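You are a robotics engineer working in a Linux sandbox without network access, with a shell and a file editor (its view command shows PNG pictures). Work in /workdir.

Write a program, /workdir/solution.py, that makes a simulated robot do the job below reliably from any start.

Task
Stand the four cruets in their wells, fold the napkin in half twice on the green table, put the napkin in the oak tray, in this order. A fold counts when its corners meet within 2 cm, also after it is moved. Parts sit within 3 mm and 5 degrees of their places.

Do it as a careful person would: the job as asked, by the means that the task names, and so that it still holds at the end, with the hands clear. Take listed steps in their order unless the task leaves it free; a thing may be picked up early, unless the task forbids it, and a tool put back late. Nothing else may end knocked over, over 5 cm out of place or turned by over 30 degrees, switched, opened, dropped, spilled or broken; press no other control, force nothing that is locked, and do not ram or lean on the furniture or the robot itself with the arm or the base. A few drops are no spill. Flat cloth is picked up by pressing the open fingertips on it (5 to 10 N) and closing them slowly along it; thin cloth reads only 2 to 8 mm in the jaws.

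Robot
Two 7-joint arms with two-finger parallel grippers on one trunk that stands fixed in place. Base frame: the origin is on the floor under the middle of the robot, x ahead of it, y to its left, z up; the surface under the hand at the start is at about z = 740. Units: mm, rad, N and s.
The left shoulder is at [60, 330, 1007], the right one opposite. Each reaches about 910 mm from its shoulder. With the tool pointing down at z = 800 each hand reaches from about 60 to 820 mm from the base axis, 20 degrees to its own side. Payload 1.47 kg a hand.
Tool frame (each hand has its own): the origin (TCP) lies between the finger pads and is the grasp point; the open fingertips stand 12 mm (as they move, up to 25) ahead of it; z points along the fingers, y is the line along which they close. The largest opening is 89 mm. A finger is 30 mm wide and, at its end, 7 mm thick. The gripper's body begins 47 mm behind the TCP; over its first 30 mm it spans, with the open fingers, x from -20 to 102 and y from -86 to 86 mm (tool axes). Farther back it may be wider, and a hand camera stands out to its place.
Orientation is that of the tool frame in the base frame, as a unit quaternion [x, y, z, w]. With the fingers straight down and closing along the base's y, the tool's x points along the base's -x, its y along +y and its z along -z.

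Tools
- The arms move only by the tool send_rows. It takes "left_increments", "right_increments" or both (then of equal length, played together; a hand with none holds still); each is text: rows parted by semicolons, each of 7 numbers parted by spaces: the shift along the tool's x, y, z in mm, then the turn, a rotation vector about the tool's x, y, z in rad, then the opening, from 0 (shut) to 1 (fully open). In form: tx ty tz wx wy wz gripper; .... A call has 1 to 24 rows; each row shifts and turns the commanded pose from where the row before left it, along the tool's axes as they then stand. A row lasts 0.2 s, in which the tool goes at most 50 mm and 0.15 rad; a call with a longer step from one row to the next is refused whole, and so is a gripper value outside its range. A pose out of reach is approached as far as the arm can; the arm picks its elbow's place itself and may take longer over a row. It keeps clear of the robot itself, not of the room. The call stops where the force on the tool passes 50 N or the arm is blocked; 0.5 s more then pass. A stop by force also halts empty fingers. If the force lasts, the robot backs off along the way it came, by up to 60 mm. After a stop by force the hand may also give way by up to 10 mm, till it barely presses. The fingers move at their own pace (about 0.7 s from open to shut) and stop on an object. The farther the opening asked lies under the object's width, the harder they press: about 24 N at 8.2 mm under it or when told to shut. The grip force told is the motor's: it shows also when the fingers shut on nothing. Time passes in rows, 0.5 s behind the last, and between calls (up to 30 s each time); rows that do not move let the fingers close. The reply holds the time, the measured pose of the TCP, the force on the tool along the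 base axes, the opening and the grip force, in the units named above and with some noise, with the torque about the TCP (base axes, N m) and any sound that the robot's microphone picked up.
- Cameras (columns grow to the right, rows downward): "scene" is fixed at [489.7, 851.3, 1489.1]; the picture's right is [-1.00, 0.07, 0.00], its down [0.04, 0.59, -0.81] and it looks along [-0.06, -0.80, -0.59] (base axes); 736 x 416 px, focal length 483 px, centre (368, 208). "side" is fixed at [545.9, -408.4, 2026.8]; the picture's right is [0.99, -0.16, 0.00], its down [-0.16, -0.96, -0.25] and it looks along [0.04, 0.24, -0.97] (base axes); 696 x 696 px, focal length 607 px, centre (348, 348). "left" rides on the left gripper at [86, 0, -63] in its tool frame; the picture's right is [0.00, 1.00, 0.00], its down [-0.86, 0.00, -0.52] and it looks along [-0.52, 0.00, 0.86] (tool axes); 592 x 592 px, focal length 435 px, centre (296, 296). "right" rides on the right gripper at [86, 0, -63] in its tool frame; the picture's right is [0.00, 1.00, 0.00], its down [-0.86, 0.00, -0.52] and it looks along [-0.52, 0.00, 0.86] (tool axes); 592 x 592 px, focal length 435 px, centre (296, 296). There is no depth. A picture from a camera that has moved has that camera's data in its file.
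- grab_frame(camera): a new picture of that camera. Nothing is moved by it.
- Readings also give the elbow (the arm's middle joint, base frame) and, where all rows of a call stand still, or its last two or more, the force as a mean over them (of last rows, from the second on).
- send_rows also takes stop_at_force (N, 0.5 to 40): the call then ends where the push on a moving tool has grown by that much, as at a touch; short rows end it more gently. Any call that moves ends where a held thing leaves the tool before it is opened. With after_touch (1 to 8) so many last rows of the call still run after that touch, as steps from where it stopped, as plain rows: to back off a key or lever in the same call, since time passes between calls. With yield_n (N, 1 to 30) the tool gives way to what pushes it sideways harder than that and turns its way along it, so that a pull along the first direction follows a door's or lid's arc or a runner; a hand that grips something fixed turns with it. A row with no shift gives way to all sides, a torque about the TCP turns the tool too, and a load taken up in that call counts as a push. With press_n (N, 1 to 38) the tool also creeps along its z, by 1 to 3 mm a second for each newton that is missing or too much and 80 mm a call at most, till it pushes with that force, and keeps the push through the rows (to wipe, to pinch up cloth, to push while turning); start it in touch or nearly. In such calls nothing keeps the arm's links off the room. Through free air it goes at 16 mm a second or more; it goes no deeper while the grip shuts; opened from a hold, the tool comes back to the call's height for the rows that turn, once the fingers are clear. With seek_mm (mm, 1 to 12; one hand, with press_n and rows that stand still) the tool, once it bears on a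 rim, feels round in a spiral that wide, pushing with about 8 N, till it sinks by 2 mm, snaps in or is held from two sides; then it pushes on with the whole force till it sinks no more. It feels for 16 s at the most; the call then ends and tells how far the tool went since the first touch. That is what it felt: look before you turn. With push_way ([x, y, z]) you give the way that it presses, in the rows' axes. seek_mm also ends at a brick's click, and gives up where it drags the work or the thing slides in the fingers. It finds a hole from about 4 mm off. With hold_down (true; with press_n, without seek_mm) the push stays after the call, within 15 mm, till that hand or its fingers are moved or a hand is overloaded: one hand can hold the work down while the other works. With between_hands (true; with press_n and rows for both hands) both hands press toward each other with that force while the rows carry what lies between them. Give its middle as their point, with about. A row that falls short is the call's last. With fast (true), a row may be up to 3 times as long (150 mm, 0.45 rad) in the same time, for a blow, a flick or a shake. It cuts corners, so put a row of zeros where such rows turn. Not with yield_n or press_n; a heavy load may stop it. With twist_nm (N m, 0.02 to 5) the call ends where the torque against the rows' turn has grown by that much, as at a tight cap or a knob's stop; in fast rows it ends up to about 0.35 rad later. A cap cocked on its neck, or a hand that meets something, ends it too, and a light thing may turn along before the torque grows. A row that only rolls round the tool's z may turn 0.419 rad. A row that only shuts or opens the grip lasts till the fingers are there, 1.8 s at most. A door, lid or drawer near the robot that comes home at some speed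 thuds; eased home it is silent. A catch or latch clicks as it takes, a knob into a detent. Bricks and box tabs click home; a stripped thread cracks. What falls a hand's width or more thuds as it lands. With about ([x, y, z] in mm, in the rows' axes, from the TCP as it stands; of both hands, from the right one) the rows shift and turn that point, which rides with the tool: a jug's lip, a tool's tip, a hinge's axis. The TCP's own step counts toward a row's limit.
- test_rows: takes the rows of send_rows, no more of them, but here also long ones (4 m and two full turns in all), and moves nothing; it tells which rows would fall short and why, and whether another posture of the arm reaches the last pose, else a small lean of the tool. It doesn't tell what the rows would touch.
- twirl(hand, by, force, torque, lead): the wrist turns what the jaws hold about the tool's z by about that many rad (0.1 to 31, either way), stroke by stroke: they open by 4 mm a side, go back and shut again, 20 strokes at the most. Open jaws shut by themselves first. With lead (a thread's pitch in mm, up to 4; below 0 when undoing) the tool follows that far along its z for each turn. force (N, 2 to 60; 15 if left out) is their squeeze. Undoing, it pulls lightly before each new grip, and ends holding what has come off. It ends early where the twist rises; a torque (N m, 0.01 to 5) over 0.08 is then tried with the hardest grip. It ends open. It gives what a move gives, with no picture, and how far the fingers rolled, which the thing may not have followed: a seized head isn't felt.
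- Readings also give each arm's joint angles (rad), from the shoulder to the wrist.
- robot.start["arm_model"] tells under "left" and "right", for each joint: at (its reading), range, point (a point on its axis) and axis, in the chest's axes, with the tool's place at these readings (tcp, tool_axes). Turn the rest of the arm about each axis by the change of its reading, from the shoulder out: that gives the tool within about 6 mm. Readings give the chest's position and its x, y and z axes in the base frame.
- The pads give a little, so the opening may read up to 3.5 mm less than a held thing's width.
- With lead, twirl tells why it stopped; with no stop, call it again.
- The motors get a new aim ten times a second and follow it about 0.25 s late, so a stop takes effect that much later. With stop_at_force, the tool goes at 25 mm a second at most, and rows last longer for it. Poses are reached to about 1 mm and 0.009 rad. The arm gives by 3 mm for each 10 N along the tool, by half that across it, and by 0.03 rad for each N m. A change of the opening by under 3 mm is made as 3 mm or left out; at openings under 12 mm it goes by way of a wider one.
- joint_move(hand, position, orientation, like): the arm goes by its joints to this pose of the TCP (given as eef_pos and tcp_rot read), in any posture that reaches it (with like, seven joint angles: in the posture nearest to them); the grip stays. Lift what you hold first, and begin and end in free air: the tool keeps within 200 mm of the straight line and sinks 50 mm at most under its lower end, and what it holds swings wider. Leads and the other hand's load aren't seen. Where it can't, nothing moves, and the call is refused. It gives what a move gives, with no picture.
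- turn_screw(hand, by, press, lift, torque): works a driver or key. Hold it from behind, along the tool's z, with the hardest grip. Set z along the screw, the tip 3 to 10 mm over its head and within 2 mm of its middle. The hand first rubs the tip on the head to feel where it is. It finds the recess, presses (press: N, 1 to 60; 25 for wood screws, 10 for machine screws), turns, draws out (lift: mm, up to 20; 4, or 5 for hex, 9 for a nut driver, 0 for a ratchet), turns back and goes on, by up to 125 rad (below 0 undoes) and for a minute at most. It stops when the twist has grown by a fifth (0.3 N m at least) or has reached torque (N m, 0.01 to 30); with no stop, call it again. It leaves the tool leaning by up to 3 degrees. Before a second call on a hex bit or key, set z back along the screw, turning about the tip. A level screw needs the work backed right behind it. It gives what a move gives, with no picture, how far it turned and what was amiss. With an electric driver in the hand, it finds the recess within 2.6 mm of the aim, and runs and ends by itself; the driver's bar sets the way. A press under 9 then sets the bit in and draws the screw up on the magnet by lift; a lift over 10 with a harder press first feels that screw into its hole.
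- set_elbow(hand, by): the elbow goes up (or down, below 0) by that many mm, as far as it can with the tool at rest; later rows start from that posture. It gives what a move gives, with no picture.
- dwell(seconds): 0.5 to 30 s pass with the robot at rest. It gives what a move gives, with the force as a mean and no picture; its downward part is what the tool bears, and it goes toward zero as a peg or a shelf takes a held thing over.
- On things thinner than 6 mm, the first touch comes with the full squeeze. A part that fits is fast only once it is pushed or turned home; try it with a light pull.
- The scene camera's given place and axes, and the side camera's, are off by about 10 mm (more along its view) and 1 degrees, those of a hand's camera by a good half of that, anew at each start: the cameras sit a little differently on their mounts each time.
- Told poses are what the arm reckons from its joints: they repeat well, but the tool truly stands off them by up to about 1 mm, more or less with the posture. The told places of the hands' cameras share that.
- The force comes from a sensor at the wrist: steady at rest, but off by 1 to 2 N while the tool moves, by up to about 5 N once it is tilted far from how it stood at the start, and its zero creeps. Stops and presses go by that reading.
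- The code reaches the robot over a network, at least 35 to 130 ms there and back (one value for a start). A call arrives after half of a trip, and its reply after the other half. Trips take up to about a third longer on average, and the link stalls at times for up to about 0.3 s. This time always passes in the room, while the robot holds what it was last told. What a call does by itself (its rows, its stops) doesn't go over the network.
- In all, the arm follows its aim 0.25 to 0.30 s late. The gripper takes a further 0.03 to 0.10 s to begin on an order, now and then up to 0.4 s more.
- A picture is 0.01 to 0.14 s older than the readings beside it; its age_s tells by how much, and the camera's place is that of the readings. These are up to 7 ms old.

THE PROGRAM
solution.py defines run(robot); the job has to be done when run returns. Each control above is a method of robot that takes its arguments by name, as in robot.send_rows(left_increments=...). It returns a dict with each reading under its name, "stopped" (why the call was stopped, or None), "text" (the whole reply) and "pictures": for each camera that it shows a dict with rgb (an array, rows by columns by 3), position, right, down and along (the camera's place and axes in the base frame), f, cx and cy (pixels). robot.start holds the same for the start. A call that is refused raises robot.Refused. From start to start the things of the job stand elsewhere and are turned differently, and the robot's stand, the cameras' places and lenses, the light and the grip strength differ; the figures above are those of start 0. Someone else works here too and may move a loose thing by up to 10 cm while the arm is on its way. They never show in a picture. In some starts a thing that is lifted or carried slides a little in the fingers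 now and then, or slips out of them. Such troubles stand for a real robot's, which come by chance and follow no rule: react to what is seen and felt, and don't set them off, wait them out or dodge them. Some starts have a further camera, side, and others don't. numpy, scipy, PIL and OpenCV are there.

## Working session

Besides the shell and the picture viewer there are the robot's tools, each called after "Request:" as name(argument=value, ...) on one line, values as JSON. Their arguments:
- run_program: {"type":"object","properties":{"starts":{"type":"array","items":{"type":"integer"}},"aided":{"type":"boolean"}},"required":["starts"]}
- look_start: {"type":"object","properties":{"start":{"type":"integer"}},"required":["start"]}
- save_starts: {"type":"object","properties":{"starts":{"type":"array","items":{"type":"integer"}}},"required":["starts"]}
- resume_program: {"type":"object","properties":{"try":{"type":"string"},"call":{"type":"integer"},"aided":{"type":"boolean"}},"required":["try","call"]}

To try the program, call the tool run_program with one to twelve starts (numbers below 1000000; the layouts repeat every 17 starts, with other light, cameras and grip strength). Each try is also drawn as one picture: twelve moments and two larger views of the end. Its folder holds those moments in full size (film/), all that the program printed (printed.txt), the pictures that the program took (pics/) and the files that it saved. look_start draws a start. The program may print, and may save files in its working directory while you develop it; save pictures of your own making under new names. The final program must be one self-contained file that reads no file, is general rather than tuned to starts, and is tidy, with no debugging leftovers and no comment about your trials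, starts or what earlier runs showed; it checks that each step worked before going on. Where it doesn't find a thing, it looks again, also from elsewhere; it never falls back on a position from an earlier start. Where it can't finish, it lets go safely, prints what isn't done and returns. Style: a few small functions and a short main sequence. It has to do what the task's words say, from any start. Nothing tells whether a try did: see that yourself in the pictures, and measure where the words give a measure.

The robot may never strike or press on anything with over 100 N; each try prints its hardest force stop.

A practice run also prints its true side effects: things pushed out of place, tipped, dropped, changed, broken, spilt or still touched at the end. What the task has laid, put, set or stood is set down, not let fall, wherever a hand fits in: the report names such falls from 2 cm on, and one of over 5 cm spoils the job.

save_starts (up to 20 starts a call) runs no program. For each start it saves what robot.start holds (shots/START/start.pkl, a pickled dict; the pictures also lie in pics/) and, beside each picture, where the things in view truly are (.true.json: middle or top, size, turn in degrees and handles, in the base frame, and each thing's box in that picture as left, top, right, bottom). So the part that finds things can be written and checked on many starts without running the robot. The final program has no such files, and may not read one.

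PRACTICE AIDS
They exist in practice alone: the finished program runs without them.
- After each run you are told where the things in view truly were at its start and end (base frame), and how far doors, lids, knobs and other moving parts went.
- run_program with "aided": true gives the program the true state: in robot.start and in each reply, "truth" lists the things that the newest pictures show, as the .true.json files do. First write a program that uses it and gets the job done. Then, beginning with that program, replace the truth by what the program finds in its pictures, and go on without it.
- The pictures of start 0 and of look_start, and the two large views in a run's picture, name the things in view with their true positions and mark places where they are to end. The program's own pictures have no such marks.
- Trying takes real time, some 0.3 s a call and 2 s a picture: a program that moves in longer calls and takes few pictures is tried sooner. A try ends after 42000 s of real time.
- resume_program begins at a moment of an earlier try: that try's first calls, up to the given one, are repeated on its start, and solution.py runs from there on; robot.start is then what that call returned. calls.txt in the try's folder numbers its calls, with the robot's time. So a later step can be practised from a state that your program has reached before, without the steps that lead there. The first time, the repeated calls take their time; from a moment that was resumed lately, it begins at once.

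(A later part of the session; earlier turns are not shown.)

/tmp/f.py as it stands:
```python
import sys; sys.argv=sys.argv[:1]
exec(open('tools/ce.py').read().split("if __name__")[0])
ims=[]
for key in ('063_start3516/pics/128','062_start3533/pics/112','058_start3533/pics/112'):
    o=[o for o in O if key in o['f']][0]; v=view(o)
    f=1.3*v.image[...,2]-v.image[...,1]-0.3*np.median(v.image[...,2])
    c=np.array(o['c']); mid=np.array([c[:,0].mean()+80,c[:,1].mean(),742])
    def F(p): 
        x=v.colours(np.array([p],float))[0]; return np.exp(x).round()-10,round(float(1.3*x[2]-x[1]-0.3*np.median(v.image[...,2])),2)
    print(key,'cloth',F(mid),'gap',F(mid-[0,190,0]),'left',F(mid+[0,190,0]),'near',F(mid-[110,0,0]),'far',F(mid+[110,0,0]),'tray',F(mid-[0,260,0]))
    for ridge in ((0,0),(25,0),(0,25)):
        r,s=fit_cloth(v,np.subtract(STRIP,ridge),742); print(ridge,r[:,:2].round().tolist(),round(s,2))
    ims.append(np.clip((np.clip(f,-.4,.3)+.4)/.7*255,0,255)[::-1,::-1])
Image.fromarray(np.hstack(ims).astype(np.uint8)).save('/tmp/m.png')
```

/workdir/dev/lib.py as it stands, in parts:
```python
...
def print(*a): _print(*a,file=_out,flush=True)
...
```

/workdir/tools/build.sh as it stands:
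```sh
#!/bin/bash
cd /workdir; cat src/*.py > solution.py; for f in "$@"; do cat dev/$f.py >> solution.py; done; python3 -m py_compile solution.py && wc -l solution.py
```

```bash
cd /workdir; python3 - <<'E'
from PIL import Image
d='runs/068_start3521/pics/'
ims=[Image.open(d+n+'_right.png').convert('RGB') for n in ('035','063','098')]
W=Image.new('RGB',(592*3,592))
for i,m in enumerate(ims): W.paste(m,(592*i,0))
W.save('/tmp/m.png')
E
sed -n 25,52p runs/068_start3521/all.txt | cut -c1-230
```

```text
33 47.4 ['lay_strip'] joint_move l [426.1, 218.8, 914.5] F [-0.3, -0.4, 0.3] gap 88.8 0.1 el [45, 334, 1304] q [0.3, -0.2, 0.0, 2.4, -0.0, 0.9, -1.1]
34 49.8 ['bear_on'] send_rows l [425.7, 216.9, 804.4] F [-0.2, -0.4, 0.2] gap 45.5 0.0 el [116, 312, 1299] q [0.3, 0.0, 0.0, 2.6, 0.0, 0.6, -1.1] r [464.3, -60.2, 804.7] F [0.2, 0.1, 0.1] gap 46.5 0.1 el [172, -255, 1272] q [0.6, 
35 50.9 ['bear_on'] send_rows l [426.4, 218.6, 767.0] F [-0.3, 0.2, 0.0] gap 45.5 0.0 el [147, 303, 1291] q [0.3, 0.1, 0.0, 2.6, -0.0, 0.4, -1.1] r [464.9, -59.9, 767.7] F [0.2, 0.0, 0.1] gap 46.5 0.1 el [192, -243, 1258] q [0.6, 
36 52.2 ['bear_on'] send_rows l [427.3, 218.2, 764.7] F [-1.9, 0.7, 8.3] gap 46.5 1.2 el [150, 303, 1290] q [0.3, 0.1, 0.0, 2.6, -0.0, 0.4, -1.1] r [465.2, -59.4, 764.3] F [-1.1, -1.1, 7.5] gap 46.7 0.8 el [195, -241, 1257] q [0.6
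37 61.7 ['pinch'] send_rows l [427.6, 218.1, 766.2] F [-0.8, -0.2, 6.1] gap 4.8 5.2 el [148, 303, 1289] q [0.3, 0.1, 0.0, 2.6, -0.0, 0.4, -1.1] r [465.7, -58.9, 765.8] F [-0.7, -1.0, 6.9] gap 2.1 21.0 el [195, -242, 1258] q [0.6, 
38 68.8 ['squeeze'] send_rows l [426.8, 218.0, 767.1] F [-0.4, -0.6, 0.8] gap 2.3 5.1 el [147, 304, 1291] q [0.3, 0.1, 0.0, 2.6, -0.0, 0.4, -1.1]
39 70.5 ['squeeze'] send_rows l [427.5, 217.6, 767.1] F [-0.4, -0.2, 0.4] gap 2.1 20.5 el [146, 303, 1290] q [0.3, 0.1, 0.0, 2.6, -0.0, 0.4, -1.1]
40 72.2 ['pinch'] send_rows l [426.7, 218.7, 781.8] F [-0.1, -0.7, 0.2] gap 2.1 20.6 el [134, 308, 1294] q [0.3, 0.1, 0.0, 2.6, -0.0, 0.5, -1.1] r [464.7, -60.1, 779.9] F [-0.4, 0.0, -0.1] gap 2.1 20.6 el [187, -247, 1263] q [0.6,
41 74.0 ['lay'] send_rows l [427.1, 218.6, 939.9] F [-0.6, -0.4, -0.2] gap 2.1 21.0 el [36, 337, 1304] q [0.3, -0.3, 0.0, 2.4, 0.0, 1.0, -1.1] r [464.7, -59.2, 937.8] F [0.1, -0.2, -0.4] gap 2.1 20.5 el [126, -287, 1294] q [0.5, 0
42 75.9 ['lay'] send_rows l [335.3, 195.3, 941.0] F [-0.2, -0.9, 0.0] gap 2.1 20.9 el [-40, 365, 1285] q [0.4, -0.5, 0.1, 2.6, 0.0, 1.1, -1.2] r [334.5, -95.2, 941.2] F [0.1, 0.2, -0.1] gap 2.1 20.7 el [16, -351, 1301] q [0.6, -0.
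43 79.2 ['lay'] send_rows l [581.4, 193.6, 773.5] F [-0.2, -0.3, 1.2] gap 2.1 21.1 el [303, 275, 1170] q [0.2, 0.8, -0.0, 1.4, 0.1, 1.4, -1.4] r [581.3, -94.4, 772.4] F [-0.1, 0.4, -0.1] gap 2.1 20.9 el [308, -235, 1141] q [0.4, 0
44 80.6 ['release'] send_rows l [580.7, 193.6, 776.3] F [-0.1, -0.2, 0.5] gap 23.9 0.0 el [302, 275, 1172] q [0.2, 0.8, -0.0, 1.4, 0.1, 1.4, -1.4] r [580.7, -94.7, 775.4] F [0.1, -0.2, -0.1] gap 23.9 0.0 el [307, -234, 1141] q [0.
45 81.9 ['release'] send_rows l [615.6, 193.7, 835.7] F [0.1, -0.4, 0.4] gap 23.9 0.1 el [312, 278, 1155] q [0.2, 0.9, -0.0, 1.1, 0.1, 1.6, -1.4] r [616.1, -95.1, 835.1] F [0.7, 0.0, -0.5] gap 23.9 0.1 el [324, -237, 1107] q [0.3,
46 84.1 ['release'] send_rows l [615.9, 193.8, 915.4] F [0.3, -0.2, 0.4] gap 88.8 0.0 el [214, 289, 1258] q [0.3, 0.4, -0.0, 1.7, 0.0, 1.1, -1.3] r [616.9, -94.4, 914.7] F [0.2, 0.2, -0.3] gap 88.8 0.0 el [230, -253, 1238] q [0.4,
47 85.5 ['find_napkin'] joint_move l [538.3, 423.9, 984.2] F [-0.4, -0.3, 0.2] gap 88.8 0.0 el [126, 341, 1296] q [-0.0, 0.1, -0.2, 1.9, 0.0, 1.2, -1.8]
48 87.0 ['find_napkin'] joint_move l [379.4, 560.4, 1020.6] F [-0.2, -0.1, 0.2] gap 88.8 0.1 el [33, 315, 1303] q [-0.6, -0.3, -0.0, 2.2, -0.0, 1.2, -2.2]
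49 89.1 ['find_napkin'] joint_move r [374.8, 50.6, 1120.7] F [0.4, 0.3, 0.1] gap 88.8 0.0 el [107, -274, 1294] q [0.8, 0.1, 0.1, 1.5, -0.0, 1.6, -2.3]
51 91.3 ['lay_pack'] joint_move l [440.1, 508.5, 950.1] F [0.2, -0.4, 0.3] gap 88.8 0.1 el [111, 348, 1300] q [-0.5, 0.0, 0.2, 2.1, -0.2, 1.3, -1.5]
52 92.7 ['lay_pack'] joint_move l [492.0, 405.2, 977.5] F [0.1, -0.3, 0.1] gap 88.8 0.1 el [81, 326, 1304] q [-0.4, -0.1, 0.2, 2.1, 0.0, 1.1, -1.1]
53 94.9 ['lay_pack'] joint_move l [548.0, 328.3, 955.2] F [-0.5, -0.4, -0.4] gap 88.8 0.1 el [140, 416, 1280] q [-1.3, 0.3, 1.4, 2.0, -0.4, 1.1, -0.2]
54 96.8 ['lay_pack'] joint_move l [604.6, 250.8, 934.0] F [0.3, -0.2, 0.2] gap 88.8 0.0 el [240, 470, 1198] q [-0.9, 0.8, 1.4, 1.7, -0.8, 1.4, 0.7]
55 98.1 ['lay_pack'] joint_move r [428.6, 57.7, 993.4] F [0.3, 0.0, 0.2] gap 88.8 0.0 el [144, -254, 1282] q [0.6, 0.2, 0.2, 1.7, -0.1, 1.2, -2.2]
56 100.1 ['lay_pack'] joint_move r [441.3, 50.3, 874.3] F [0.1, -0.3, 0.3] gap 88.8 0.1 el [185, -252, 1265] q [0.4, 0.4, 0.4, 1.9, -0.2, 0.9, -2.2]
57 102.2 ['lay_pack'] send_rows l [573.9, 51.1, 873.5] F [0.2, 0.0, 0.2] gap 88.8 0.1 el [305, 377, 1170] q [-0.4, 0.9, 1.3, 1.6, -0.9, 1.3, 1.0]
58 103.5 ['bear_on'] send_rows l [577.6, 50.2, 806.2] F [-0.3, -0.6, 0.2] gap 43.7 0.0 el [333, 355, 1124] q [-0.3, 1.1, 1.1, 1.4, -0.9, 1.4, 0.9] r [436.0, 49.2, 807.9] F [-0.1, -0.2, 0.3] gap 43.9 0.0 el [184, -236, 1261] q [0.5
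59 104.7 ['bear_on'] send_rows l [579.0, 51.3, 769.9] F [0.1, -0.3, 0.3] gap 43.7 0.1 el [338, 354, 1107] q [-0.3, 1.1, 1.1, 1.4, -0.9, 1.3, 0.9] r [435.8, 50.8, 769.8] F [0.1, 0.0, -0.3] gap 43.9 0.1 el [199, -222, 1246] q [0.6, 
60 106.0 ['bear_on'] send_rows l [578.3, 50.2, 766.7] F [-0.5, 1.2, 8.3] gap 44.4 0.5 el [339, 353, 1106] q [-0.3, 1.1, 1.1, 1.5, -0.9, 1.3, 0.9] r [437.6, 51.8, 767.7] F [-0.7, -0.7, 8.4] gap 44.4 1.0 el [201, -221, 1244] q [0.6,
61 114.2 ['pinch'] send_rows l [578.8, 50.3, 768.0] F [0.2, 0.2, 7.8] gap 4.4 6.6 el [338, 355, 1106] q [-0.3, 1.1, 1.1, 1.5, -0.9, 1.3, 0.9] r [438.7, 51.7, 768.4] F [0.4, -0.7, 7.9] gap 2.3 5.2 el [201, -221, 1244] q [0.6, 0.5, 
```

View /tmp/m.png

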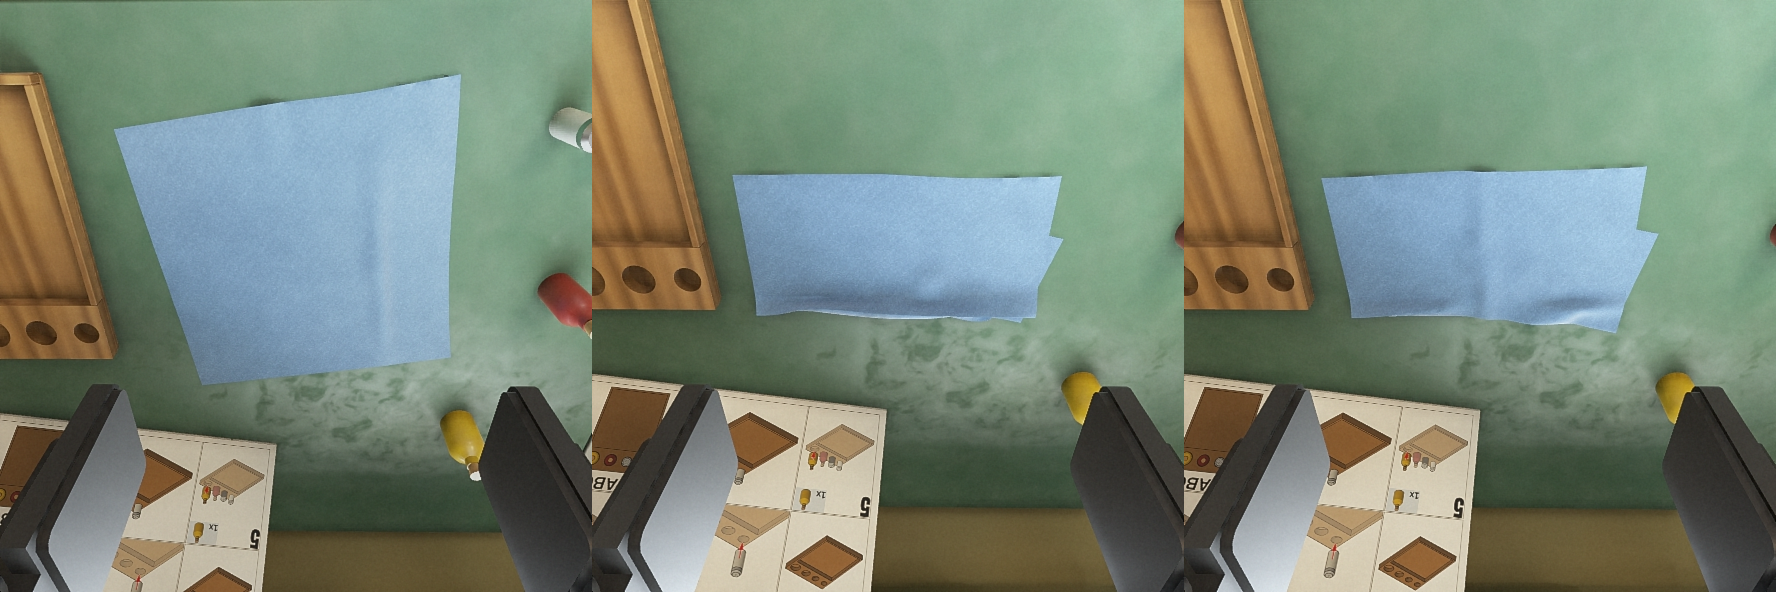

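```bash
cd /workdir; python3 - <<'E'
import glob,re,collections
res=collections.defaultdict(list)
for d in sorted(glob.glob('runs/0[3-6]*')):
    try: L=open(d+'/log.txt').read().splitlines()
    except: continue
    for l in L:
        m=re.search(r'spot_cloth.*TRUE pairs (\d+) (\d+) all (\d+)',l)
        if m and 250<int(m[3])<400 and int(m[1])<200:
            res[d[5:8]].append(max(int(m[1]),int(m[2]))); break
for k,v in res.items(): print(k,v)
E
```

```text
030 [38, 38, 2, 3, 3, 37, 42, 37, 47, 106, 55, 37]
031 [45, 34, 37, 38, 34, 38, 38, 168, 38, 3, 36, 41]
033 [4, 23, 19, 11, 6, 2, 16, 57, 19, 4]
035 [2]
037 [2]
039 [5, 4, 7, 5, 3, 4, 6, 5, 319, 7, 5, 6]
040 [3, 6, 3, 4, 2, 4, 2, 3, 2, 8, 2, 2]
041 [2, 2, 2, 2, 2, 2, 5, 2, 2, 4, 3, 3]
047 [2, 3, 3, 2, 23, 3, 3, 2, 2, 3, 2, 3]
055 [1]
056 [3]
057 [2]
058 [3, 6, 3, 3, 3, 2, 4, 3, 2, 7, 3, 4]
059 [2]
060 [2]
061 [2]
062 [3, 6, 3, 3, 2, 2, 2, 1, 3, 7, 2, 4]
063 [4, 6, 3, 4, 3, 3, 3, 2, 3, 3, 2, 3]
064 [39, 6, 2, 3, 2, 2, 2, 3, 2, 5, 3, 4]
065 [2, 6, 2, 3, 2, 3, 2, 3, 3, 7, 3, 3]
066 [2, 6, 2, 3, 3, 2, 2, 3, 3, 6, 3, 3]
067 [2, 4, 2, 4, 3, 3, 1, 2, 2, 7, 3, 4]
068 [3, 6, 72, 3, 3, 2, 2, 3, 2, 8, 3, 3]
```

```bash
cd /workdir; ls -d runs/047* | sed -n 5p; ls -d runs/064* | head -1; for d in $(ls -d runs/047* | sed -n 5p) $(ls -d runs/064* | head -1); do grep -E "spot_cloth|squeeze|smooth|is_neat" $d/log.txt | head -7 | cut -c1-200; done; echo; for r in 063 064 065 066 067 068; do for s in 3516 3521; do grep -E "spot_cloth|squeeze" runs/${r}_start$s/log.txt | head -3 | cut -c1-190; done; done
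```

```text
runs/047_start3586
runs/064_start3516
28 t34 spot_cloth [[762, -66], [719, 244], [385, 209], [428, -114]] [314. 336. 326. 337.] 0.89 TRUE pairs 339 336 all 469 top 758 [[768, -73], [723, 249], [390, 204], [432, -116]]
39 t51 smooth SM
44 t58 spot_cloth [[755, -77], [720, 253], [397, 212], [425, -117]] [331. 325. 331. 333.] 0.88 TRUE pairs 335 326 all 467 top 768 [[761, -83], [719, 245], [396, 206], [428, -119]]
54 t86 squeeze ('r', 2.2, 28.1) ('l', 2.2, 22.0)
66 t106 spot_cloth [[608, -151], [594, 180], [429, 187], [441, -159]] [332. 166. 346. 168.] 0.88 TRUE pairs 8 23 all 345 top 754 [[444, -161], [438, 178], [460, 184], [446, -153]]
66 t106 is_neat True
78 t133 squeeze ('l', 3.2, 16.7) ('r', 2.5, 27.4)
29 t37 spot_cloth [[702, -149], [678, 176], [341, 159], [363, -172]] [326. 337. 332. 340.] 0.88 TRUE pairs 339 335 all 475 top 752 [[701, -150], [675, 186], [341, 160], [363, -170]]
37 t60 squeeze ('r', 1.5, 20.5) ('l', 1.9, 21.1)
48 t80 spot_cloth [[564, -160], [595, 175], [421, 184], [398, -172]] [337. 175. 357. 166.] 0.82 TRUE pairs 39 16 all 354 top 755 [[435, -169], [420, 169], [420, 185], [401, -149]]
48 t80 is_neat True
59 t103 squeeze ('l', 12.9, 19.8) ('r', 11.1, 20.1)
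74 t130 spot_cloth [[587, -62], [583, 121], [408, 112], [414, -61]] [183. 175. 173. 173.] 0.72 TRUE pairs 59 11 all 59 top 768 [[453, 96], [411, 102], [409, 113], [410, 56]]
74 t130 is_neat False

29 t37 spot_cloth [[703, -149], [677, 176], [341, 159], [363, -172]] [326. 337. 332. 340.] 0.88 TRUE pairs 339 335 all 475 top 752 [[701, -150], [675, 186], [341, 160], [363, -170]]
37 t58 squeeze ('r', 1.9, 21.1) ('l', 1.9, 20.8)
48 t77 spot_cloth [[587, -160], [587, 178], [422, 178], [418, -160]] [338. 166. 339. 169.] 0.91 TRUE pairs 4 1 all 339 top 744 [[420, -160], [422, 179], [422, 179], [418, -157]]
28 t37 spot_cloth [[637, -60], [590, 263], [255, 222], [300, -107]] [326. 337. 332. 340.] 0.88 TRUE pairs 339 336 all 475 top 752 [[636, -60], [586, 273], [254, 222], [300, -105]]
37 t60 squeeze ('r', 2.1, 17.1) ('l', 2.1, 21.0)
48 t78 spot_cloth [[588, -119], [589, 219], [424, 218], [418, -119]] [338. 165. 338. 169.] 0.97 TRUE pairs 3 1 all 338 top 743 [[421, -119], [421, 219], [420, 219], [419, -117]]
29 t37 spot_cloth [[702, -149], [678, 176], [341, 159], [363, -172]] [326. 337. 332. 340.] 0.88 TRUE pairs 339 335 all 475 top 752 [[701, -150], [675, 186], [341, 160], [363, -170]]
37 t60 squeeze ('r', 1.5, 20.5) ('l', 1.9, 21.1)
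48 t80 spot_cloth [[564, -160], [595, 175], [421, 184], [398, -172]] [337. 175. 357. 166.] 0.82 TRUE pairs 39 16 all 354 top 755 [[435, -169], [420, 169], [420, 185], [401, -149]]
29 t38 spot_cloth [[637, -61], [590, 262], [256, 222], [300, -107]] [326. 336. 332. 340.] 0.91 TRUE pairs 339 336 all 475 top 752 [[636, -60], [586, 273], [254, 222], [300, -105]]
38 t60 squeeze ('r', 2.1, 17.6) ('l', 2.1, 21.2)
49 t79 spot_cloth [[589, -119], [589, 219], [421, 218], [420, -119]] [338. 168. 337. 168.] 0.93 TRUE pairs 1 2 all 338 top 743 [[421, -119], [421, 219], [419, 218], [420, -118]]
29 t37 spot_cloth [[702, -150], [678, 175], [342, 159], [363, -172]] [326. 336. 331. 340.] 0.88 TRUE pairs 339 335 all 475 top 752 [[701, -150], [675, 186], [341, 160], [363, -170]]
37 t55 squeeze ('r', 1.9, 20.8) ('l', 1.9, 20.8)
48 t73 spot_cloth [[587, -158], [588, 179], [423, 180], [418, -158]] [337. 165. 338. 169.] 0.97 TRUE pairs 2 2 all 338 top 744 [[420, -157], [422, 181], [420, 181], [418, -156]]
28 t37 spot_cloth [[637, -60], [591, 263], [256, 223], [300, -106]] [326. 337. 331. 340.] 0.92 TRUE pairs 339 336 all 475 top 752 [[636, -60], [586, 273], [254, 222], [300, -105]]
37 t59 squeeze ('r', 2.1, 21.1) ('l', 2.1, 20.6)
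48 t78 spot_cloth [[587, -120], [588, 217], [422, 218], [418, -120]] [337. 166. 339. 170.] 0.95 TRUE pairs 2 2 all 338 top 743 [[420, -120], [421, 218], [419, 218], [418, -119]]
29 t37 spot_cloth [[703, -148], [679, 177], [342, 160], [363, -171]] [326. 338. 331. 340.] 0.88 TRUE pairs 339 335 all 475 top 752 [[701, -150], [675, 186], [341, 160], [363, -170]]
39 t67 squeeze ('r', 1.9, 19.7) ('l', 1.9, 21.0)
50 t87 spot_cloth [[588, -159], [587, 178], [422, 179], [419, -159]] [338. 165. 337. 169.] 0.91 TRUE pairs 2 1 all 338 top 744 [[420, -159], [422, 179], [421, 178], [418, -158]]
28 t37 spot_cloth [[638, -62], [592, 261], [258, 222], [300, -107]] [326. 336. 331. 341.] 0.92 TRUE pairs 339 336 all 475 top 752 [[636, -60], [586, 273], [254, 222], [300, -105]]
36 t57 squeeze ('r', 2.1, 21.1) ('l', 2.1, 21.3)
47 t78 spot_cloth [[587, -119], [590, 219], [423, 219], [419, -118]] [338. 168. 337. 169.] 0.94 TRUE pairs 2 2 all 337 top 744 [[421, -117], [422, 220], [420, 219], [419, -117]]
29 t37 spot_cloth [[702, -149], [677, 175], [341, 158], [363, -172]] [326. 336. 332. 340.] 0.88 TRUE pairs 339 335 all 475 top 752 [[701, -150], [675, 186], [341, 160], [363, -170]]
37 t62 squeeze ('r', 1.9, 20.5) ('l', 1.9, 21.0)
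48 t82 spot_cloth [[590, -158], [587, 179], [422, 178], [420, -160]] [337. 165. 338. 170.] 0.94 TRUE pairs 2 2 all 337 top 744 [[422, -159], [422, 178], [420, 178], [420, -158]]
28 t37 spot_cloth [[635, -61], [590, 262], [256, 223], [299, -106]] [326. 336. 332. 339.] 0.92 TRUE pairs 339 336 all 475 top 752 [[636, -60], [586, 273], [254, 222], [300, -105]]
36 t54 squeeze ('r', 2.1, 20.8) ('l', 2.1, 20.8)
47 t73 spot_cloth [[586, -120], [589, 219], [423, 218], [416, -120]] [339. 165. 338. 169.] 0.97 TRUE pairs 2 1 all 337 top 743 [[420, -119], [420, 218], [419, 218], [418, -118]]
29 t37 spot_cloth [[702, -149], [676, 176], [341, 159], [363, -172]] [326. 336. 332. 340.] 0.89 TRUE pairs 339 335 all 475 top 752 [[701, -150], [675, 186], [341, 160], [363, -170]]
37 t58 squeeze ('r', 1.9, 21.2) ('l', 1.9, 21.1)
48 t77 spot_cloth [[588, -159], [585, 178], [421, 178], [419, -160]] [337. 165. 338. 169.] 0.94 TRUE pairs 3 2 all 339 top 744 [[421, -159], [422, 179], [421, 180], [419, -157]]
29 t39 spot_cloth [[636, -61], [590, 262], [256, 222], [299, -107]] [326. 336. 332. 340.] 0.90 TRUE pairs 339 336 all 475 top 752 [[636, -60], [586, 273], [254, 222], [300, -105]]
39 t70 squeeze ('r', 2.1, 20.4) ('l', 2.1, 20.5)
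50 t89 spot_cloth [[590, -120], [595, 221], [422, 218], [417, -118]] [341. 173. 336. 173.] 0.78 TRUE pairs 23 72 all 361 top 770 [[424, -96], [489, 236], [419, 220], [418, -118]]
```

```bash
cd /workdir; tools/build.sh; awk 'length>120' solution.py | wc -l; python3 -m pyflakes solution.py 2>&1 | head; cp solution.py solution_v5.py; cp -r src src_bak_068
```

```text
1235 solution.py
0
python3.13: No module named pyflakes
```

Request:
run_program(starts=[3621,3622,3623,3624,3625,3626,3627,3628,3629,3630,3631,3632])

```text
start 3621: the program ran to its end; ended at 426 s after 300 calls; force stops 0; side effects: none; picture: runs/069_start3621/film.png
truly, at the start (base frame, mm): salt shaker middle [670.0, 241.0, 771.0], turned 95.0 degrees; pepper shaker middle [401.0, 217.0, 773.0], turned 11.0 degrees; vinegar cruet middle [487.0, 240.0, 785.0], turned -128.0 degrees; oil cruet middle [587.0, 194.0, 785.0], turned 138.0 degrees; napkin middle [531.0, -85.0, 741.0], its own corners [[723.0, -226.0, 741.0], [671.0, 106.0, 741.0], [339.0, 54.0, 741.0], [387.0, -273.0, 741.0]], 100% lying open; green table top [695.0, -133.0, 740.0], turned 90.0 degrees; oak tray top [474.0, -430.0, 748.0], turned 90.0 degrees; oak tray middle [510.0, -430.0, 752.0], turned -90.0 degrees
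truly, at the end (base frame, mm): salt shaker middle [630.0, -333.0, 779.0], turned 67.0 degrees; pepper shaker middle [629.0, -388.0, 781.0], turned 54.0 degrees; vinegar cruet middle [628.0, -450.0, 793.0], turned -140.0 degrees; oil cruet middle [630.0, -517.0, 793.0], turned 128.0 degrees; napkin middle [472.0, -429.0, 750.0], its own corners [[392.0, -346.0, 750.0], [393.0, -346.0, 751.0], [392.0, -346.0, 752.0], [392.0, -351.0, 749.0]], 25% lying open; green table top [695.0, -133.0, 740.0], turned 90.0 degrees; oak tray top [473.0, -430.0, 748.0], turned 90.0 degrees; oak tray middle [509.0, -430.0, 752.0], turned -90.0 degrees; tray leaflet middle [906.0, -317.0, 873.0], turned -104.0 degrees
The cruets stand in their wells and the folded napkin lies in the tray.

start 3622: the program ran to its end; ended at 454 s after 309 calls; force stops 0; side effects: none; picture: runs/069_start3622/film.png
truly, at the start (base frame, mm): salt shaker middle [371.0, 152.0, 771.0], turned -142.0 degrees; pepper shaker middle [664.0, 115.0, 773.0], turned 132.0 degrees; vinegar cruet middle [674.0, 187.0, 785.0], turned 78.0 degrees; oil cruet middle [439.0, 161.0, 785.0], turned 8.0 degrees; napkin middle [467.0, -134.0, 741.0], its own corners [[650.0, -287.0, 741.0], [619.0, 48.0, 741.0], [284.0, 17.0, 741.0], [312.0, -313.0, 741.0]], 100% lying open; green table top [645.0, -183.0, 740.0], turned 90.0 degrees; oak tray top [424.0, -480.0, 748.0], turned 90.0 degrees; oak tray middle [460.0, -480.0, 752.0], turned -90.0 degrees
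truly, at the end (base frame, mm): salt shaker middle [580.0, -384.0, 779.0], turned 121.0 degrees; pepper shaker middle [580.0, -439.0, 781.0], turned 105.0 degrees; vinegar cruet middle [580.0, -500.0, 793.0], turned 34.0 degrees; oil cruet middle [580.0, -567.0, 793.0], turned 6.0 degrees; napkin middle [414.0, -491.0, 751.0], its own corners [[333.0, -410.0, 749.0], [337.0, -408.0, 751.0], [321.0, -425.0, 749.0], [332.0, -414.0, 749.0]], 26% lying open; green table top [645.0, -183.0, 740.0], turned 90.0 degrees; oak tray top [424.0, -480.0, 748.0], turned 90.0 degrees; oak tray middle [460.0, -480.0, 752.0], turned -90.0 degrees; tray leaflet middle [832.0, -409.0, 873.0], turned -76.0 degrees
The cruets stand in their wells and the folded napkin lies in the tray.

start 3623: the program ran to its end; ended at 470 s after 327 calls; force stops 0; side effects: none; picture: runs/069_start3623/film.png
truly, at the start (base frame, mm): salt shaker middle [296.0, 328.0, 771.0], turned -48.0 degrees; pepper shaker middle [296.0, 390.0, 773.0], turned -177.0 degrees; vinegar cruet middle [480.0, 376.0, 785.0], turned 64.0 degrees; oil cruet middle [706.0, 302.0, 785.0], turned 84.0 degrees; napkin middle [445.0, 82.0, 741.0], its own corners [[636.0, -60.0, 741.0], [586.0, 273.0, 741.0], [254.0, 222.0, 741.0], [300.0, -105.0, 741.0]], 100% lying open; green table top [595.0, 17.0, 740.0], turned 90.0 degrees; oak tray top [374.0, -280.0, 748.0], turned 90.0 degrees; oak tray middle [410.0, -280.0, 752.0], turned -90.0 degrees; tray leaflet middle [816.0, -183.0, 873.0], turned -99.0 degrees
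truly, at the end (base frame, mm): salt shaker middle [531.0, -181.0, 779.0], turned -80.0 degrees; pepper shaker middle [530.0, -236.0, 781.0], turned 141.0 degrees; vinegar cruet middle [530.0, -298.0, 793.0], turned 37.0 degrees; oil cruet middle [531.0, -365.0, 793.0], turned 58.0 degrees; napkin middle [374.0, -277.0, 750.0], its own corners [[302.0, -190.0, 749.0], [300.0, -189.0, 750.0], [299.0, -189.0, 751.0], [301.0, -193.0, 749.0]], 26% lying open; green table top [595.0, 17.0, 740.0], turned 90.0 degrees; oak tray top [374.0, -280.0, 748.0], turned 90.0 degrees; oak tray middle [410.0, -280.0, 752.0], turned -90.0 degrees; tray leaflet middle [816.0, -183.0, 873.0], turned -99.0 degrees
The cruets stand in their wells and the folded napkin lies in the tray.

start 3624: the program ran to its end; ended at 435 s after 296 calls; force stops 0; side effects: none; picture: runs/069_start3624/film.png
truly, at the start (base frame, mm): salt shaker middle [350.0, 285.0, 771.0], turned 160.0 degrees; pepper shaker middle [638.0, 226.0, 773.0], turned -82.0 degrees; vinegar cruet middle [701.0, 211.0, 785.0], turned -20.0 degrees; oil cruet middle [471.0, 261.0, 785.0], turned -67.0 degrees; napkin middle [494.0, -27.0, 741.0], its own corners [[690.0, -162.0, 741.0], [627.0, 168.0, 741.0], [298.0, 106.0, 741.0], [356.0, -219.0, 741.0]], 100% lying open; green table top [695.0, -83.0, 740.0], turned 90.0 degrees; oak tray top [474.0, -380.0, 748.0], turned 90.0 degrees
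truly, at the end (base frame, mm): salt shaker middle [631.0, -283.0, 779.0], turned 156.0 degrees; pepper shaker middle [631.0, -339.0, 781.0], turned -95.0 degrees; vinegar cruet middle [630.0, -398.0, 793.0], turned -36.0 degrees; oil cruet middle [630.0, -468.0, 793.0], turned -78.0 degrees; napkin middle [475.0, -382.0, 751.0], its own corners [[402.0, -296.0, 749.0], [400.0, -295.0, 750.0], [398.0, -295.0, 751.0], [401.0, -300.0, 749.0]], 26% lying open; green table top [695.0, -83.0, 740.0], turned 90.0 degrees; oak tray top [474.0, -380.0, 748.0], turned 90.0 degrees; oak tray middle [510.0, -380.0, 752.0], turned -90.0 degrees; tray leaflet middle [867.0, -306.0, 873.0], turned -92.0 degrees
The cruets stand in their wells and the folded napkin lies in the tray.

start 3625: the program ran to its end; ended at 427 s after 299 calls; force stops 0; side effects: none; picture: runs/069_start3625/film.png
truly, at the start (base frame, mm): salt shaker middle [575.0, 254.0, 771.0], turned 114.0 degrees; pepper shaker middle [456.0, 369.0, 773.0], turned 58.0 degrees; vinegar cruet middle [427.0, 229.0, 785.0], turned -125.0 degrees; oil cruet middle [605.0, 356.0, 785.0], turned -62.0 degrees; napkin middle [563.0, 6.0, 741.0], its own corners [[766.0, -120.0, 741.0], [689.0, 205.0, 741.0], [362.0, 130.0, 741.0], [435.0, -193.0, 741.0]], 100% lying open; green table top [745.0, -33.0, 740.0], turned 90.0 degrees; oak tray top [524.0, -330.0, 748.0], turned 90.0 degrees
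truly, at the end (base frame, mm): salt shaker middle [679.0, -233.0, 779.0], turned 99.0 degrees; pepper shaker middle [681.0, -288.0, 781.0], turned 25.0 degrees; vinegar cruet middle [680.0, -349.0, 793.0], turned -123.0 degrees; oil cruet middle [680.0, -417.0, 793.0], turned -80.0 degrees; napkin middle [524.0, -329.0, 750.0], its own corners [[448.0, -246.0, 749.0], [446.0, -248.0, 750.0], [444.0, -246.0, 751.0], [447.0, -251.0, 749.0]], 26% lying open; green table top [745.0, -33.0, 740.0], turned 90.0 degrees; oak tray top [524.0, -330.0, 748.0], turned 90.0 degrees; oak tray middle [560.0, -330.0, 752.0], turned -90.0 degrees; tray leaflet middle [968.0, -187.0, 873.0], turned -73.0 degrees
The cruets stand in their wells and the folded napkin lies in the tray.

start 3626: the program ran to its end; ended at 465 s after 307 calls; force stops 0; side effects: none; picture: runs/069_start3626/film.png
truly, at the start (base frame, mm): salt shaker middle [573.0, 268.0, 771.0], turned 22.0 degrees; pepper shaker middle [443.0, 366.0, 773.0], turned 58.0 degrees; vinegar cruet middle [382.0, 187.0, 785.0], turned 175.0 degrees; oil cruet middle [310.0, 232.0, 785.0], turned -35.0 degrees; napkin middle [445.0, -18.0, 741.0], its own corners [[636.0, -160.0, 741.0], [586.0, 173.0, 741.0], [254.0, 122.0, 741.0], [300.0, -205.0, 741.0]], 100% lying open; green table top [595.0, -83.0, 740.0], turned 90.0 degrees; oak tray top [374.0, -380.0, 748.0], turned 90.0 degrees; oak tray middle [410.0, -380.0, 752.0], turned -90.0 degrees; tray leaflet middle [770.0, -246.0, 873.0], turned -98.0 degrees
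truly, at the end (base frame, mm): salt shaker middle [530.0, -284.0, 779.0], turned -3.0 degrees; pepper shaker middle [529.0, -339.0, 781.0], turned 22.0 degrees; vinegar cruet middle [530.0, -401.0, 793.0], turned 147.0 degrees; oil cruet middle [528.0, -468.0, 793.0], turned -31.0 degrees; napkin middle [374.0, -380.0, 751.0], its own corners [[295.0, -299.0, 750.0], [299.0, -297.0, 750.0], [297.0, -296.0, 751.0], [298.0, -299.0, 749.0]], 26% lying open; green table top [595.0, -83.0, 740.0], turned 90.0 degrees; oak tray top [374.0, -380.0, 748.0], turned 90.0 degrees; oak tray middle [410.0, -380.0, 752.0], turned -90.0 degrees; tray leaflet middle [770.0, -246.0, 873.0], turned -98.0 degrees
The cruets stand in their wells and the folded napkin lies in the tray.

start 3627: the program ran to its end; ended at 469 s after 322 calls; force stops 0; side effects: none; picture: runs/069_start3627/film.png
truly, at the start (base frame, mm): salt shaker middle [663.0, 227.0, 771.0], turned 57.0 degrees; pepper shaker middle [487.0, 255.0, 773.0], turned 172.0 degrees; vinegar cruet middle [361.0, 366.0, 785.0], turned -7.0 degrees; oil cruet middle [251.0, 401.0, 785.0], turned -129.0 degrees; napkin middle [408.0, 55.0, 741.0], its own corners [[592.0, -96.0, 741.0], [558.0, 238.0, 741.0], [224.0, 204.0, 741.0], [254.0, -125.0, 741.0]], 100% lying open; green table top [595.0, -33.0, 740.0], turned 90.0 degrees; oak tray top [374.0, -330.0, 748.0], turned 90.0 degrees; oak tray middle [410.0, -330.0, 752.0], turned -90.0 degrees; tray leaflet middle [780.0, -297.0, 873.0], turned -95.0 degrees
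truly, at the end (base frame, mm): salt shaker middle [530.0, -234.0, 779.0], turned 44.0 degrees; pepper shaker middle [529.0, -287.0, 781.0], turned 167.0 degrees; vinegar cruet middle [530.0, -349.0, 793.0], turned -54.0 degrees; oil cruet middle [530.0, -417.0, 793.0], turned 173.0 degrees; napkin middle [372.0, -329.0, 750.0], its own corners [[294.0, -246.0, 749.0], [293.0, -246.0, 750.0], [292.0, -246.0, 751.0], [293.0, -251.0, 749.0]], 25% lying open; green table top [595.0, -33.0, 740.0], turned 90.0 degrees; oak tray top [374.0, -330.0, 748.0], turned 90.0 degrees; oak tray middle [410.0, -330.0, 752.0], turned -90.0 degrees; tray leaflet middle [780.0, -297.0, 873.0], turned -95.0 degrees
The cruets stand in their wells and the folded napkin lies in the tray.

start 3628: the program ran to its end; ended at 418 s after 275 calls; force stops 0; side effects: none; picture: runs/069_start3628/film.png
truly, at the start (base frame, mm): salt shaker middle [503.0, 254.0, 771.0], turned 40.0 degrees; pepper shaker middle [486.0, 147.0, 773.0], turned 158.0 degrees; vinegar cruet middle [672.0, 227.0, 785.0], turned -104.0 degrees; oil cruet middle [411.0, 114.0, 785.0], turned 61.0 degrees; napkin middle [595.0, -68.0, 741.0], its own corners [[786.0, -210.0, 741.0], [736.0, 123.0, 741.0], [404.0, 72.0, 741.0], [450.0, -255.0, 741.0]], 100% lying open; green table top [745.0, -133.0, 740.0], turned 90.0 degrees; oak tray top [524.0, -430.0, 748.0], turned 90.0 degrees; oak tray middle [560.0, -430.0, 752.0], turned -90.0 degrees
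truly, at the end (base frame, mm): salt shaker middle [680.0, -333.0, 779.0], turned 34.0 degrees; pepper shaker middle [680.0, -387.0, 781.0], turned -160.0 degrees; vinegar cruet middle [681.0, -449.0, 793.0], turned -108.0 degrees; oil cruet middle [681.0, -517.0, 793.0], turned 57.0 degrees; napkin middle [520.0, -431.0, 750.0], its own corners [[442.0, -348.0, 749.0], [441.0, -348.0, 750.0], [439.0, -350.0, 751.0], [441.0, -354.0, 749.0]], 25% lying open; green table top [745.0, -133.0, 740.0], turned 90.0 degrees; oak tray top [524.0, -430.0, 748.0], turned 90.0 degrees; oak tray middle [560.0, -430.0, 752.0], turned -90.0 degrees; tray leaflet middle [917.0, -282.0, 873.0], turned -94.0 degrees
The cruets stand in their wells and the folded napkin lies in the tray.

start 3629: the program ran to its end; ended at 445 s after 326 calls; force stops 0; side effects: none; picture: runs/069_start3629/film.png
truly, at the start (base frame, mm): salt shaker middle [315.0, 330.0, 771.0], turned -113.0 degrees; pepper shaker middle [484.0, 406.0, 773.0], turned 5.0 degrees; vinegar cruet middle [437.0, 273.0, 785.0], turned 61.0 degrees; oil cruet middle [549.0, 380.0, 785.0], turned -164.0 degrees; napkin middle [428.0, 4.0, 741.0], its own corners [[613.0, -146.0, 741.0], [577.0, 188.0, 741.0], [243.0, 152.0, 741.0], [275.0, -177.0, 741.0]], 100% lying open; green table top [595.0, -33.0, 740.0], turned 90.0 degrees; oak tray top [374.0, -330.0, 748.0], turned 90.0 degrees; oak tray middle [410.0, -330.0, 752.0], turned -90.0 degrees; tray leaflet middle [802.0, -276.0, 873.0], turned -79.0 degrees
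truly, at the end (base frame, mm): salt shaker middle [530.0, -233.0, 779.0], turned -122.0 degrees; pepper shaker middle [530.0, -287.0, 781.0], turned -36.0 degrees; vinegar cruet middle [531.0, -349.0, 793.0], turned 46.0 degrees; oil cruet middle [531.0, -416.0, 793.0], turned 158.0 degrees; napkin middle [379.0, -329.0, 750.0], its own corners [[305.0, -241.0, 750.0], [303.0, -241.0, 751.0], [299.0, -254.0, 752.0], [305.0, -245.0, 749.0]], 26% lying open; green table top [595.0, -33.0, 740.0], turned 90.0 degrees; oak tray top [374.0, -330.0, 748.0], turned 90.0 degrees; oak tray middle [410.0, -330.0, 752.0], turned -90.0 degrees; tray leaflet middle [802.0, -276.0, 873.0], turned -79.0 degrees
The cruets stand in their wells and the folded napkin lies in the tray.

start 3630: the program ran to its end; ended at 439 s after 312 calls; force stops 0; side effects: none; picture: runs/069_start3630/film.png
truly, at the start (base frame, mm): salt shaker middle [593.0, 268.0, 771.0], turned 112.0 degrees; pepper shaker middle [343.0, 316.0, 773.0], turned -168.0 degrees; vinegar cruet middle [490.0, 387.0, 785.0], turned 1.0 degrees; oil cruet middle [766.0, 340.0, 785.0], turned -51.0 degrees; napkin middle [447.0, 63.0, 741.0], its own corners [[642.0, -74.0, 741.0], [583.0, 257.0, 741.0], [253.0, 198.0, 741.0], [307.0, -129.0, 741.0]], 100% lying open; green table top [645.0, -33.0, 740.0], turned 90.0 degrees; oak tray top [424.0, -330.0, 748.0], turned 90.0 degrees; oak tray middle [460.0, -330.0, 752.0], turned -90.0 degrees
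truly, at the end (base frame, mm): salt shaker middle [581.0, -232.0, 779.0], turned 82.0 degrees; pepper shaker middle [580.0, -288.0, 781.0], turned 165.0 degrees; vinegar cruet middle [580.0, -348.0, 793.0], turned -49.0 degrees; oil cruet middle [580.0, -417.0, 793.0], turned -88.0 degrees; napkin middle [424.0, -327.0, 750.0], its own corners [[347.0, -243.0, 750.0], [347.0, -243.0, 751.0], [346.0, -242.0, 752.0], [347.0, -246.0, 749.0]], 26% lying open; green table top [645.0, -33.0, 740.0], turned 90.0 degrees; oak tray top [424.0, -330.0, 748.0], turned 90.0 degrees; oak tray middle [460.0, -330.0, 752.0], turned -90.0 degrees; tray leaflet middle [850.0, -193.0, 873.0], turned -98.0 degrees
The cruets stand in their wells and the folded napkin lies in the tray.

start 3631: the program ran to its end; ended at 428 s after 288 calls; force stops 0; side effects: none; picture: runs/069_start3631/film.png
truly, at the start (base frame, mm): salt shaker middle [468.0, 98.0, 772.0], turned -145.0 degrees; pepper shaker middle [372.0, 79.0, 774.0], turned -16.0 degrees; vinegar cruet middle [440.0, 207.0, 785.0], turned 92.0 degrees; oil cruet middle [516.0, 232.0, 785.0], turned -21.0 degrees; napkin middle [410.0, -77.0, 742.0], its own corners [[610.0, -204.0, 741.0], [540.0, 114.0, 741.0], [213.0, 50.0, 741.0], [278.0, -273.0, 741.0]], 98% lying open; green table top [595.0, -183.0, 740.0], turned 90.0 degrees; oak tray top [374.0, -480.0, 748.0], turned 90.0 degrees; oak tray middle [410.0, -480.0, 752.0], turned -90.0 degrees
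truly, at the end (base frame, mm): salt shaker middle [531.0, -385.0, 779.0], turned -101.0 degrees; pepper shaker middle [531.0, -440.0, 781.0], turned -18.0 degrees; vinegar cruet middle [532.0, -501.0, 793.0], turned 7.0 degrees; oil cruet middle [532.0, -568.0, 793.0], turned -39.0 degrees; napkin middle [372.0, -479.0, 751.0], its own corners [[296.0, -396.0, 749.0], [295.0, -395.0, 750.0], [294.0, -394.0, 751.0], [296.0, -397.0, 749.0]], 25% lying open; green table top [595.0, -183.0, 740.0], turned 90.0 degrees; oak tray top [375.0, -480.0, 748.0], turned 90.0 degrees; oak tray middle [411.0, -481.0, 752.0], turned -90.0 degrees; tray leaflet middle [811.0, -372.0, 873.0], turned -99.0 degrees
The cruets stand in their wells and the folded napkin lies in the tray.

start 3632: the program ran to its end; ended at 433 s after 295 calls; force stops 0; side effects: none; picture: runs/069_start3632/film.png
truly, at the start (base frame, mm): salt shaker middle [424.0, 228.0, 771.0], turned 151.0 degrees; pepper shaker middle [724.0, 218.0, 773.0], turned 13.0 degrees; vinegar cruet middle [520.0, 232.0, 785.0], turned 95.0 degrees; oil cruet middle [713.0, 292.0, 785.0], turned -131.0 degrees; napkin middle [518.0, 11.0, 741.0], its own corners [[707.0, -134.0, 741.0], [661.0, 200.0, 741.0], [329.0, 154.0, 741.0], [371.0, -174.0, 741.0]], 100% lying open; green table top [695.0, -33.0, 740.0], turned 90.0 degrees; oak tray top [474.0, -330.0, 748.0], turned 90.0 degrees; oak tray middle [510.0, -330.0, 752.0], turned -90.0 degrees
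truly, at the end (base frame, mm): salt shaker middle [631.0, -234.0, 779.0], turned -155.0 degrees; pepper shaker middle [630.0, -287.0, 781.0], turned -5.0 degrees; vinegar cruet middle [630.0, -349.0, 793.0], turned 77.0 degrees; oil cruet middle [630.0, -418.0, 793.0], turned -155.0 degrees; napkin middle [474.0, -333.0, 750.0], its own corners [[400.0, -248.0, 749.0], [398.0, -248.0, 750.0], [396.0, -249.0, 750.0], [398.0, -252.0, 749.0]], 26% lying open; green table top [695.0, -33.0, 740.0], turned 90.0 degrees; oak tray top [474.0, -330.0, 748.0], turned 90.0 degrees; oak tray middle [510.0, -330.0, 752.0], turned -90.0 degrees; tray leaflet middle [928.0, -227.0, 873.0], turned -94.0 degrees
The cruets stand in their wells and the folded napkin lies in the tray.
```

```bash
cd /workdir; ls runs/069_start3622/pics/*.png | tail -9 | xargs -n1 basename | tr '\n' ' '; echo; tail -95 runs/069_start3622/calls.txt | cut -c1-110 | awk 'NR%1==0' | head -100; python3 - <<'E'
from PIL import Image
import glob
f=sorted(glob.glob('/workdir/runs/069_start3622/pics/*_right.png'))[-6:]
W=Image.new('RGB',(592*3,592*2))
for i,n in enumerate(f): W.paste(Image.open(n).convert('RGB'),(592*(i%3),592*(i//3)))
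W.save('/tmp/m.png'); print(f)
E
```

```text
211_right.png 216_right.png 221_right.png 247_right.png 277_right.png 308_right.png 328_right.png 333_right.png 350_right.png 
215 296.3 s joint_move
216 297.5 s joint_move
217 299.4 s joint_move
218 301.4 s joint_move
219 302.5 s joint_move
220 303.8 s joint_move
221 306.6 s send_rows
222 308.6 s send_rows
223 309.6 s send_rows
224 311.4 s send_rows
225 313.1 s send_rows
226 316.0 s send_rows
227 317.6 s send_rows
228 318.8 s send_rows
229 319.8 s send_rows
230 321.9 s send_rows
231 322.7 s send_rows
232 324.2 s send_rows
233 325.8 s send_rows
234 328.6 s send_rows
235 330.7 s joint_move
236 332.2 s joint_move
237 333.3 s joint_move
238 334.9 s joint_move
239 336.0 s joint_move
240 337.1 s joint_move
241 337.1 s grab_frame
242 339.1 s joint_move
243 340.5 s joint_move
244 342.4 s joint_move
245 344.4 s joint_move
246 346.3 s joint_move
247 347.5 s joint_move
248 350.2 s send_rows
249 351.6 s send_rows
250 352.6 s send_rows
251 353.8 s send_rows
252 355.6 s send_rows
253 362.2 s send_rows
254 363.9 s send_rows
255 365.5 s send_rows
256 367.4 s send_rows
257 369.4 s send_rows
258 372.6 s send_rows
259 373.9 s send_rows
260 375.3 s send_rows
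261 377.5 s send_rows
262 380.4 s send_rows
263 382.7 s joint_move
264 384.4 s joint_move
265 385.9 s joint_move
266 387.2 s joint_move
267 388.6 s joint_move
268 390.3 s joint_move
269 391.7 s joint_move
270 391.8 s grab_frame
271 393.9 s joint_move
272 395.7 s joint_move
273 397.4 s joint_move
274 399.0 s send_rows
275 400.0 s send_rows
276 401.2 s send_rows
277 404.5 s send_rows
278 406.1 s send_rows
279 406.9 s send_rows
280 407.9 s send_rows
281 409.1 s send_rows
282 410.9 s send_rows
283 412.4 s send_rows
284 413.6 s send_rows
285 415.5 s joint_move
286 417.2 s joint_move
287 419.0 s joint_move
288 419.0 s grab_frame
289 420.6 s joint_move
290 422.2 s joint_move
291 423.4 s joint_move
292 424.8 s joint_move
293 424.9 s grab_frame
294 428.2 s joint_move
295 429.8 s send_rows
296 430.8 s send_rows
297 431.9 s send_rows
298 434.7 s send_rows
299 436.3 s send_rows
300 437.1 s send_rows
301 440.1 s send_rows
302 442.1 s send_rows
303 444.1 s send_rows
304 445.3 s send_rows
305 446.9 s send_rows
306 449.8 s send_rows
307 451.6 s joint_move
308 453.4 s joint_move
309 453.5 s grab_frame
['/workdir/runs/069_start3622/pics/247_right.png', '/workdir/runs/069_start3622/pics/277_right.png', '/workdir/runs/069_start3622/pics/308_right.png', '/workdir/runs/069_start3622/pics/328_right.png', '/workdir/runs/069_start3622/pics/333_right.png', '/workdir/runs/069_start3622/pics/350_right.png']
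```

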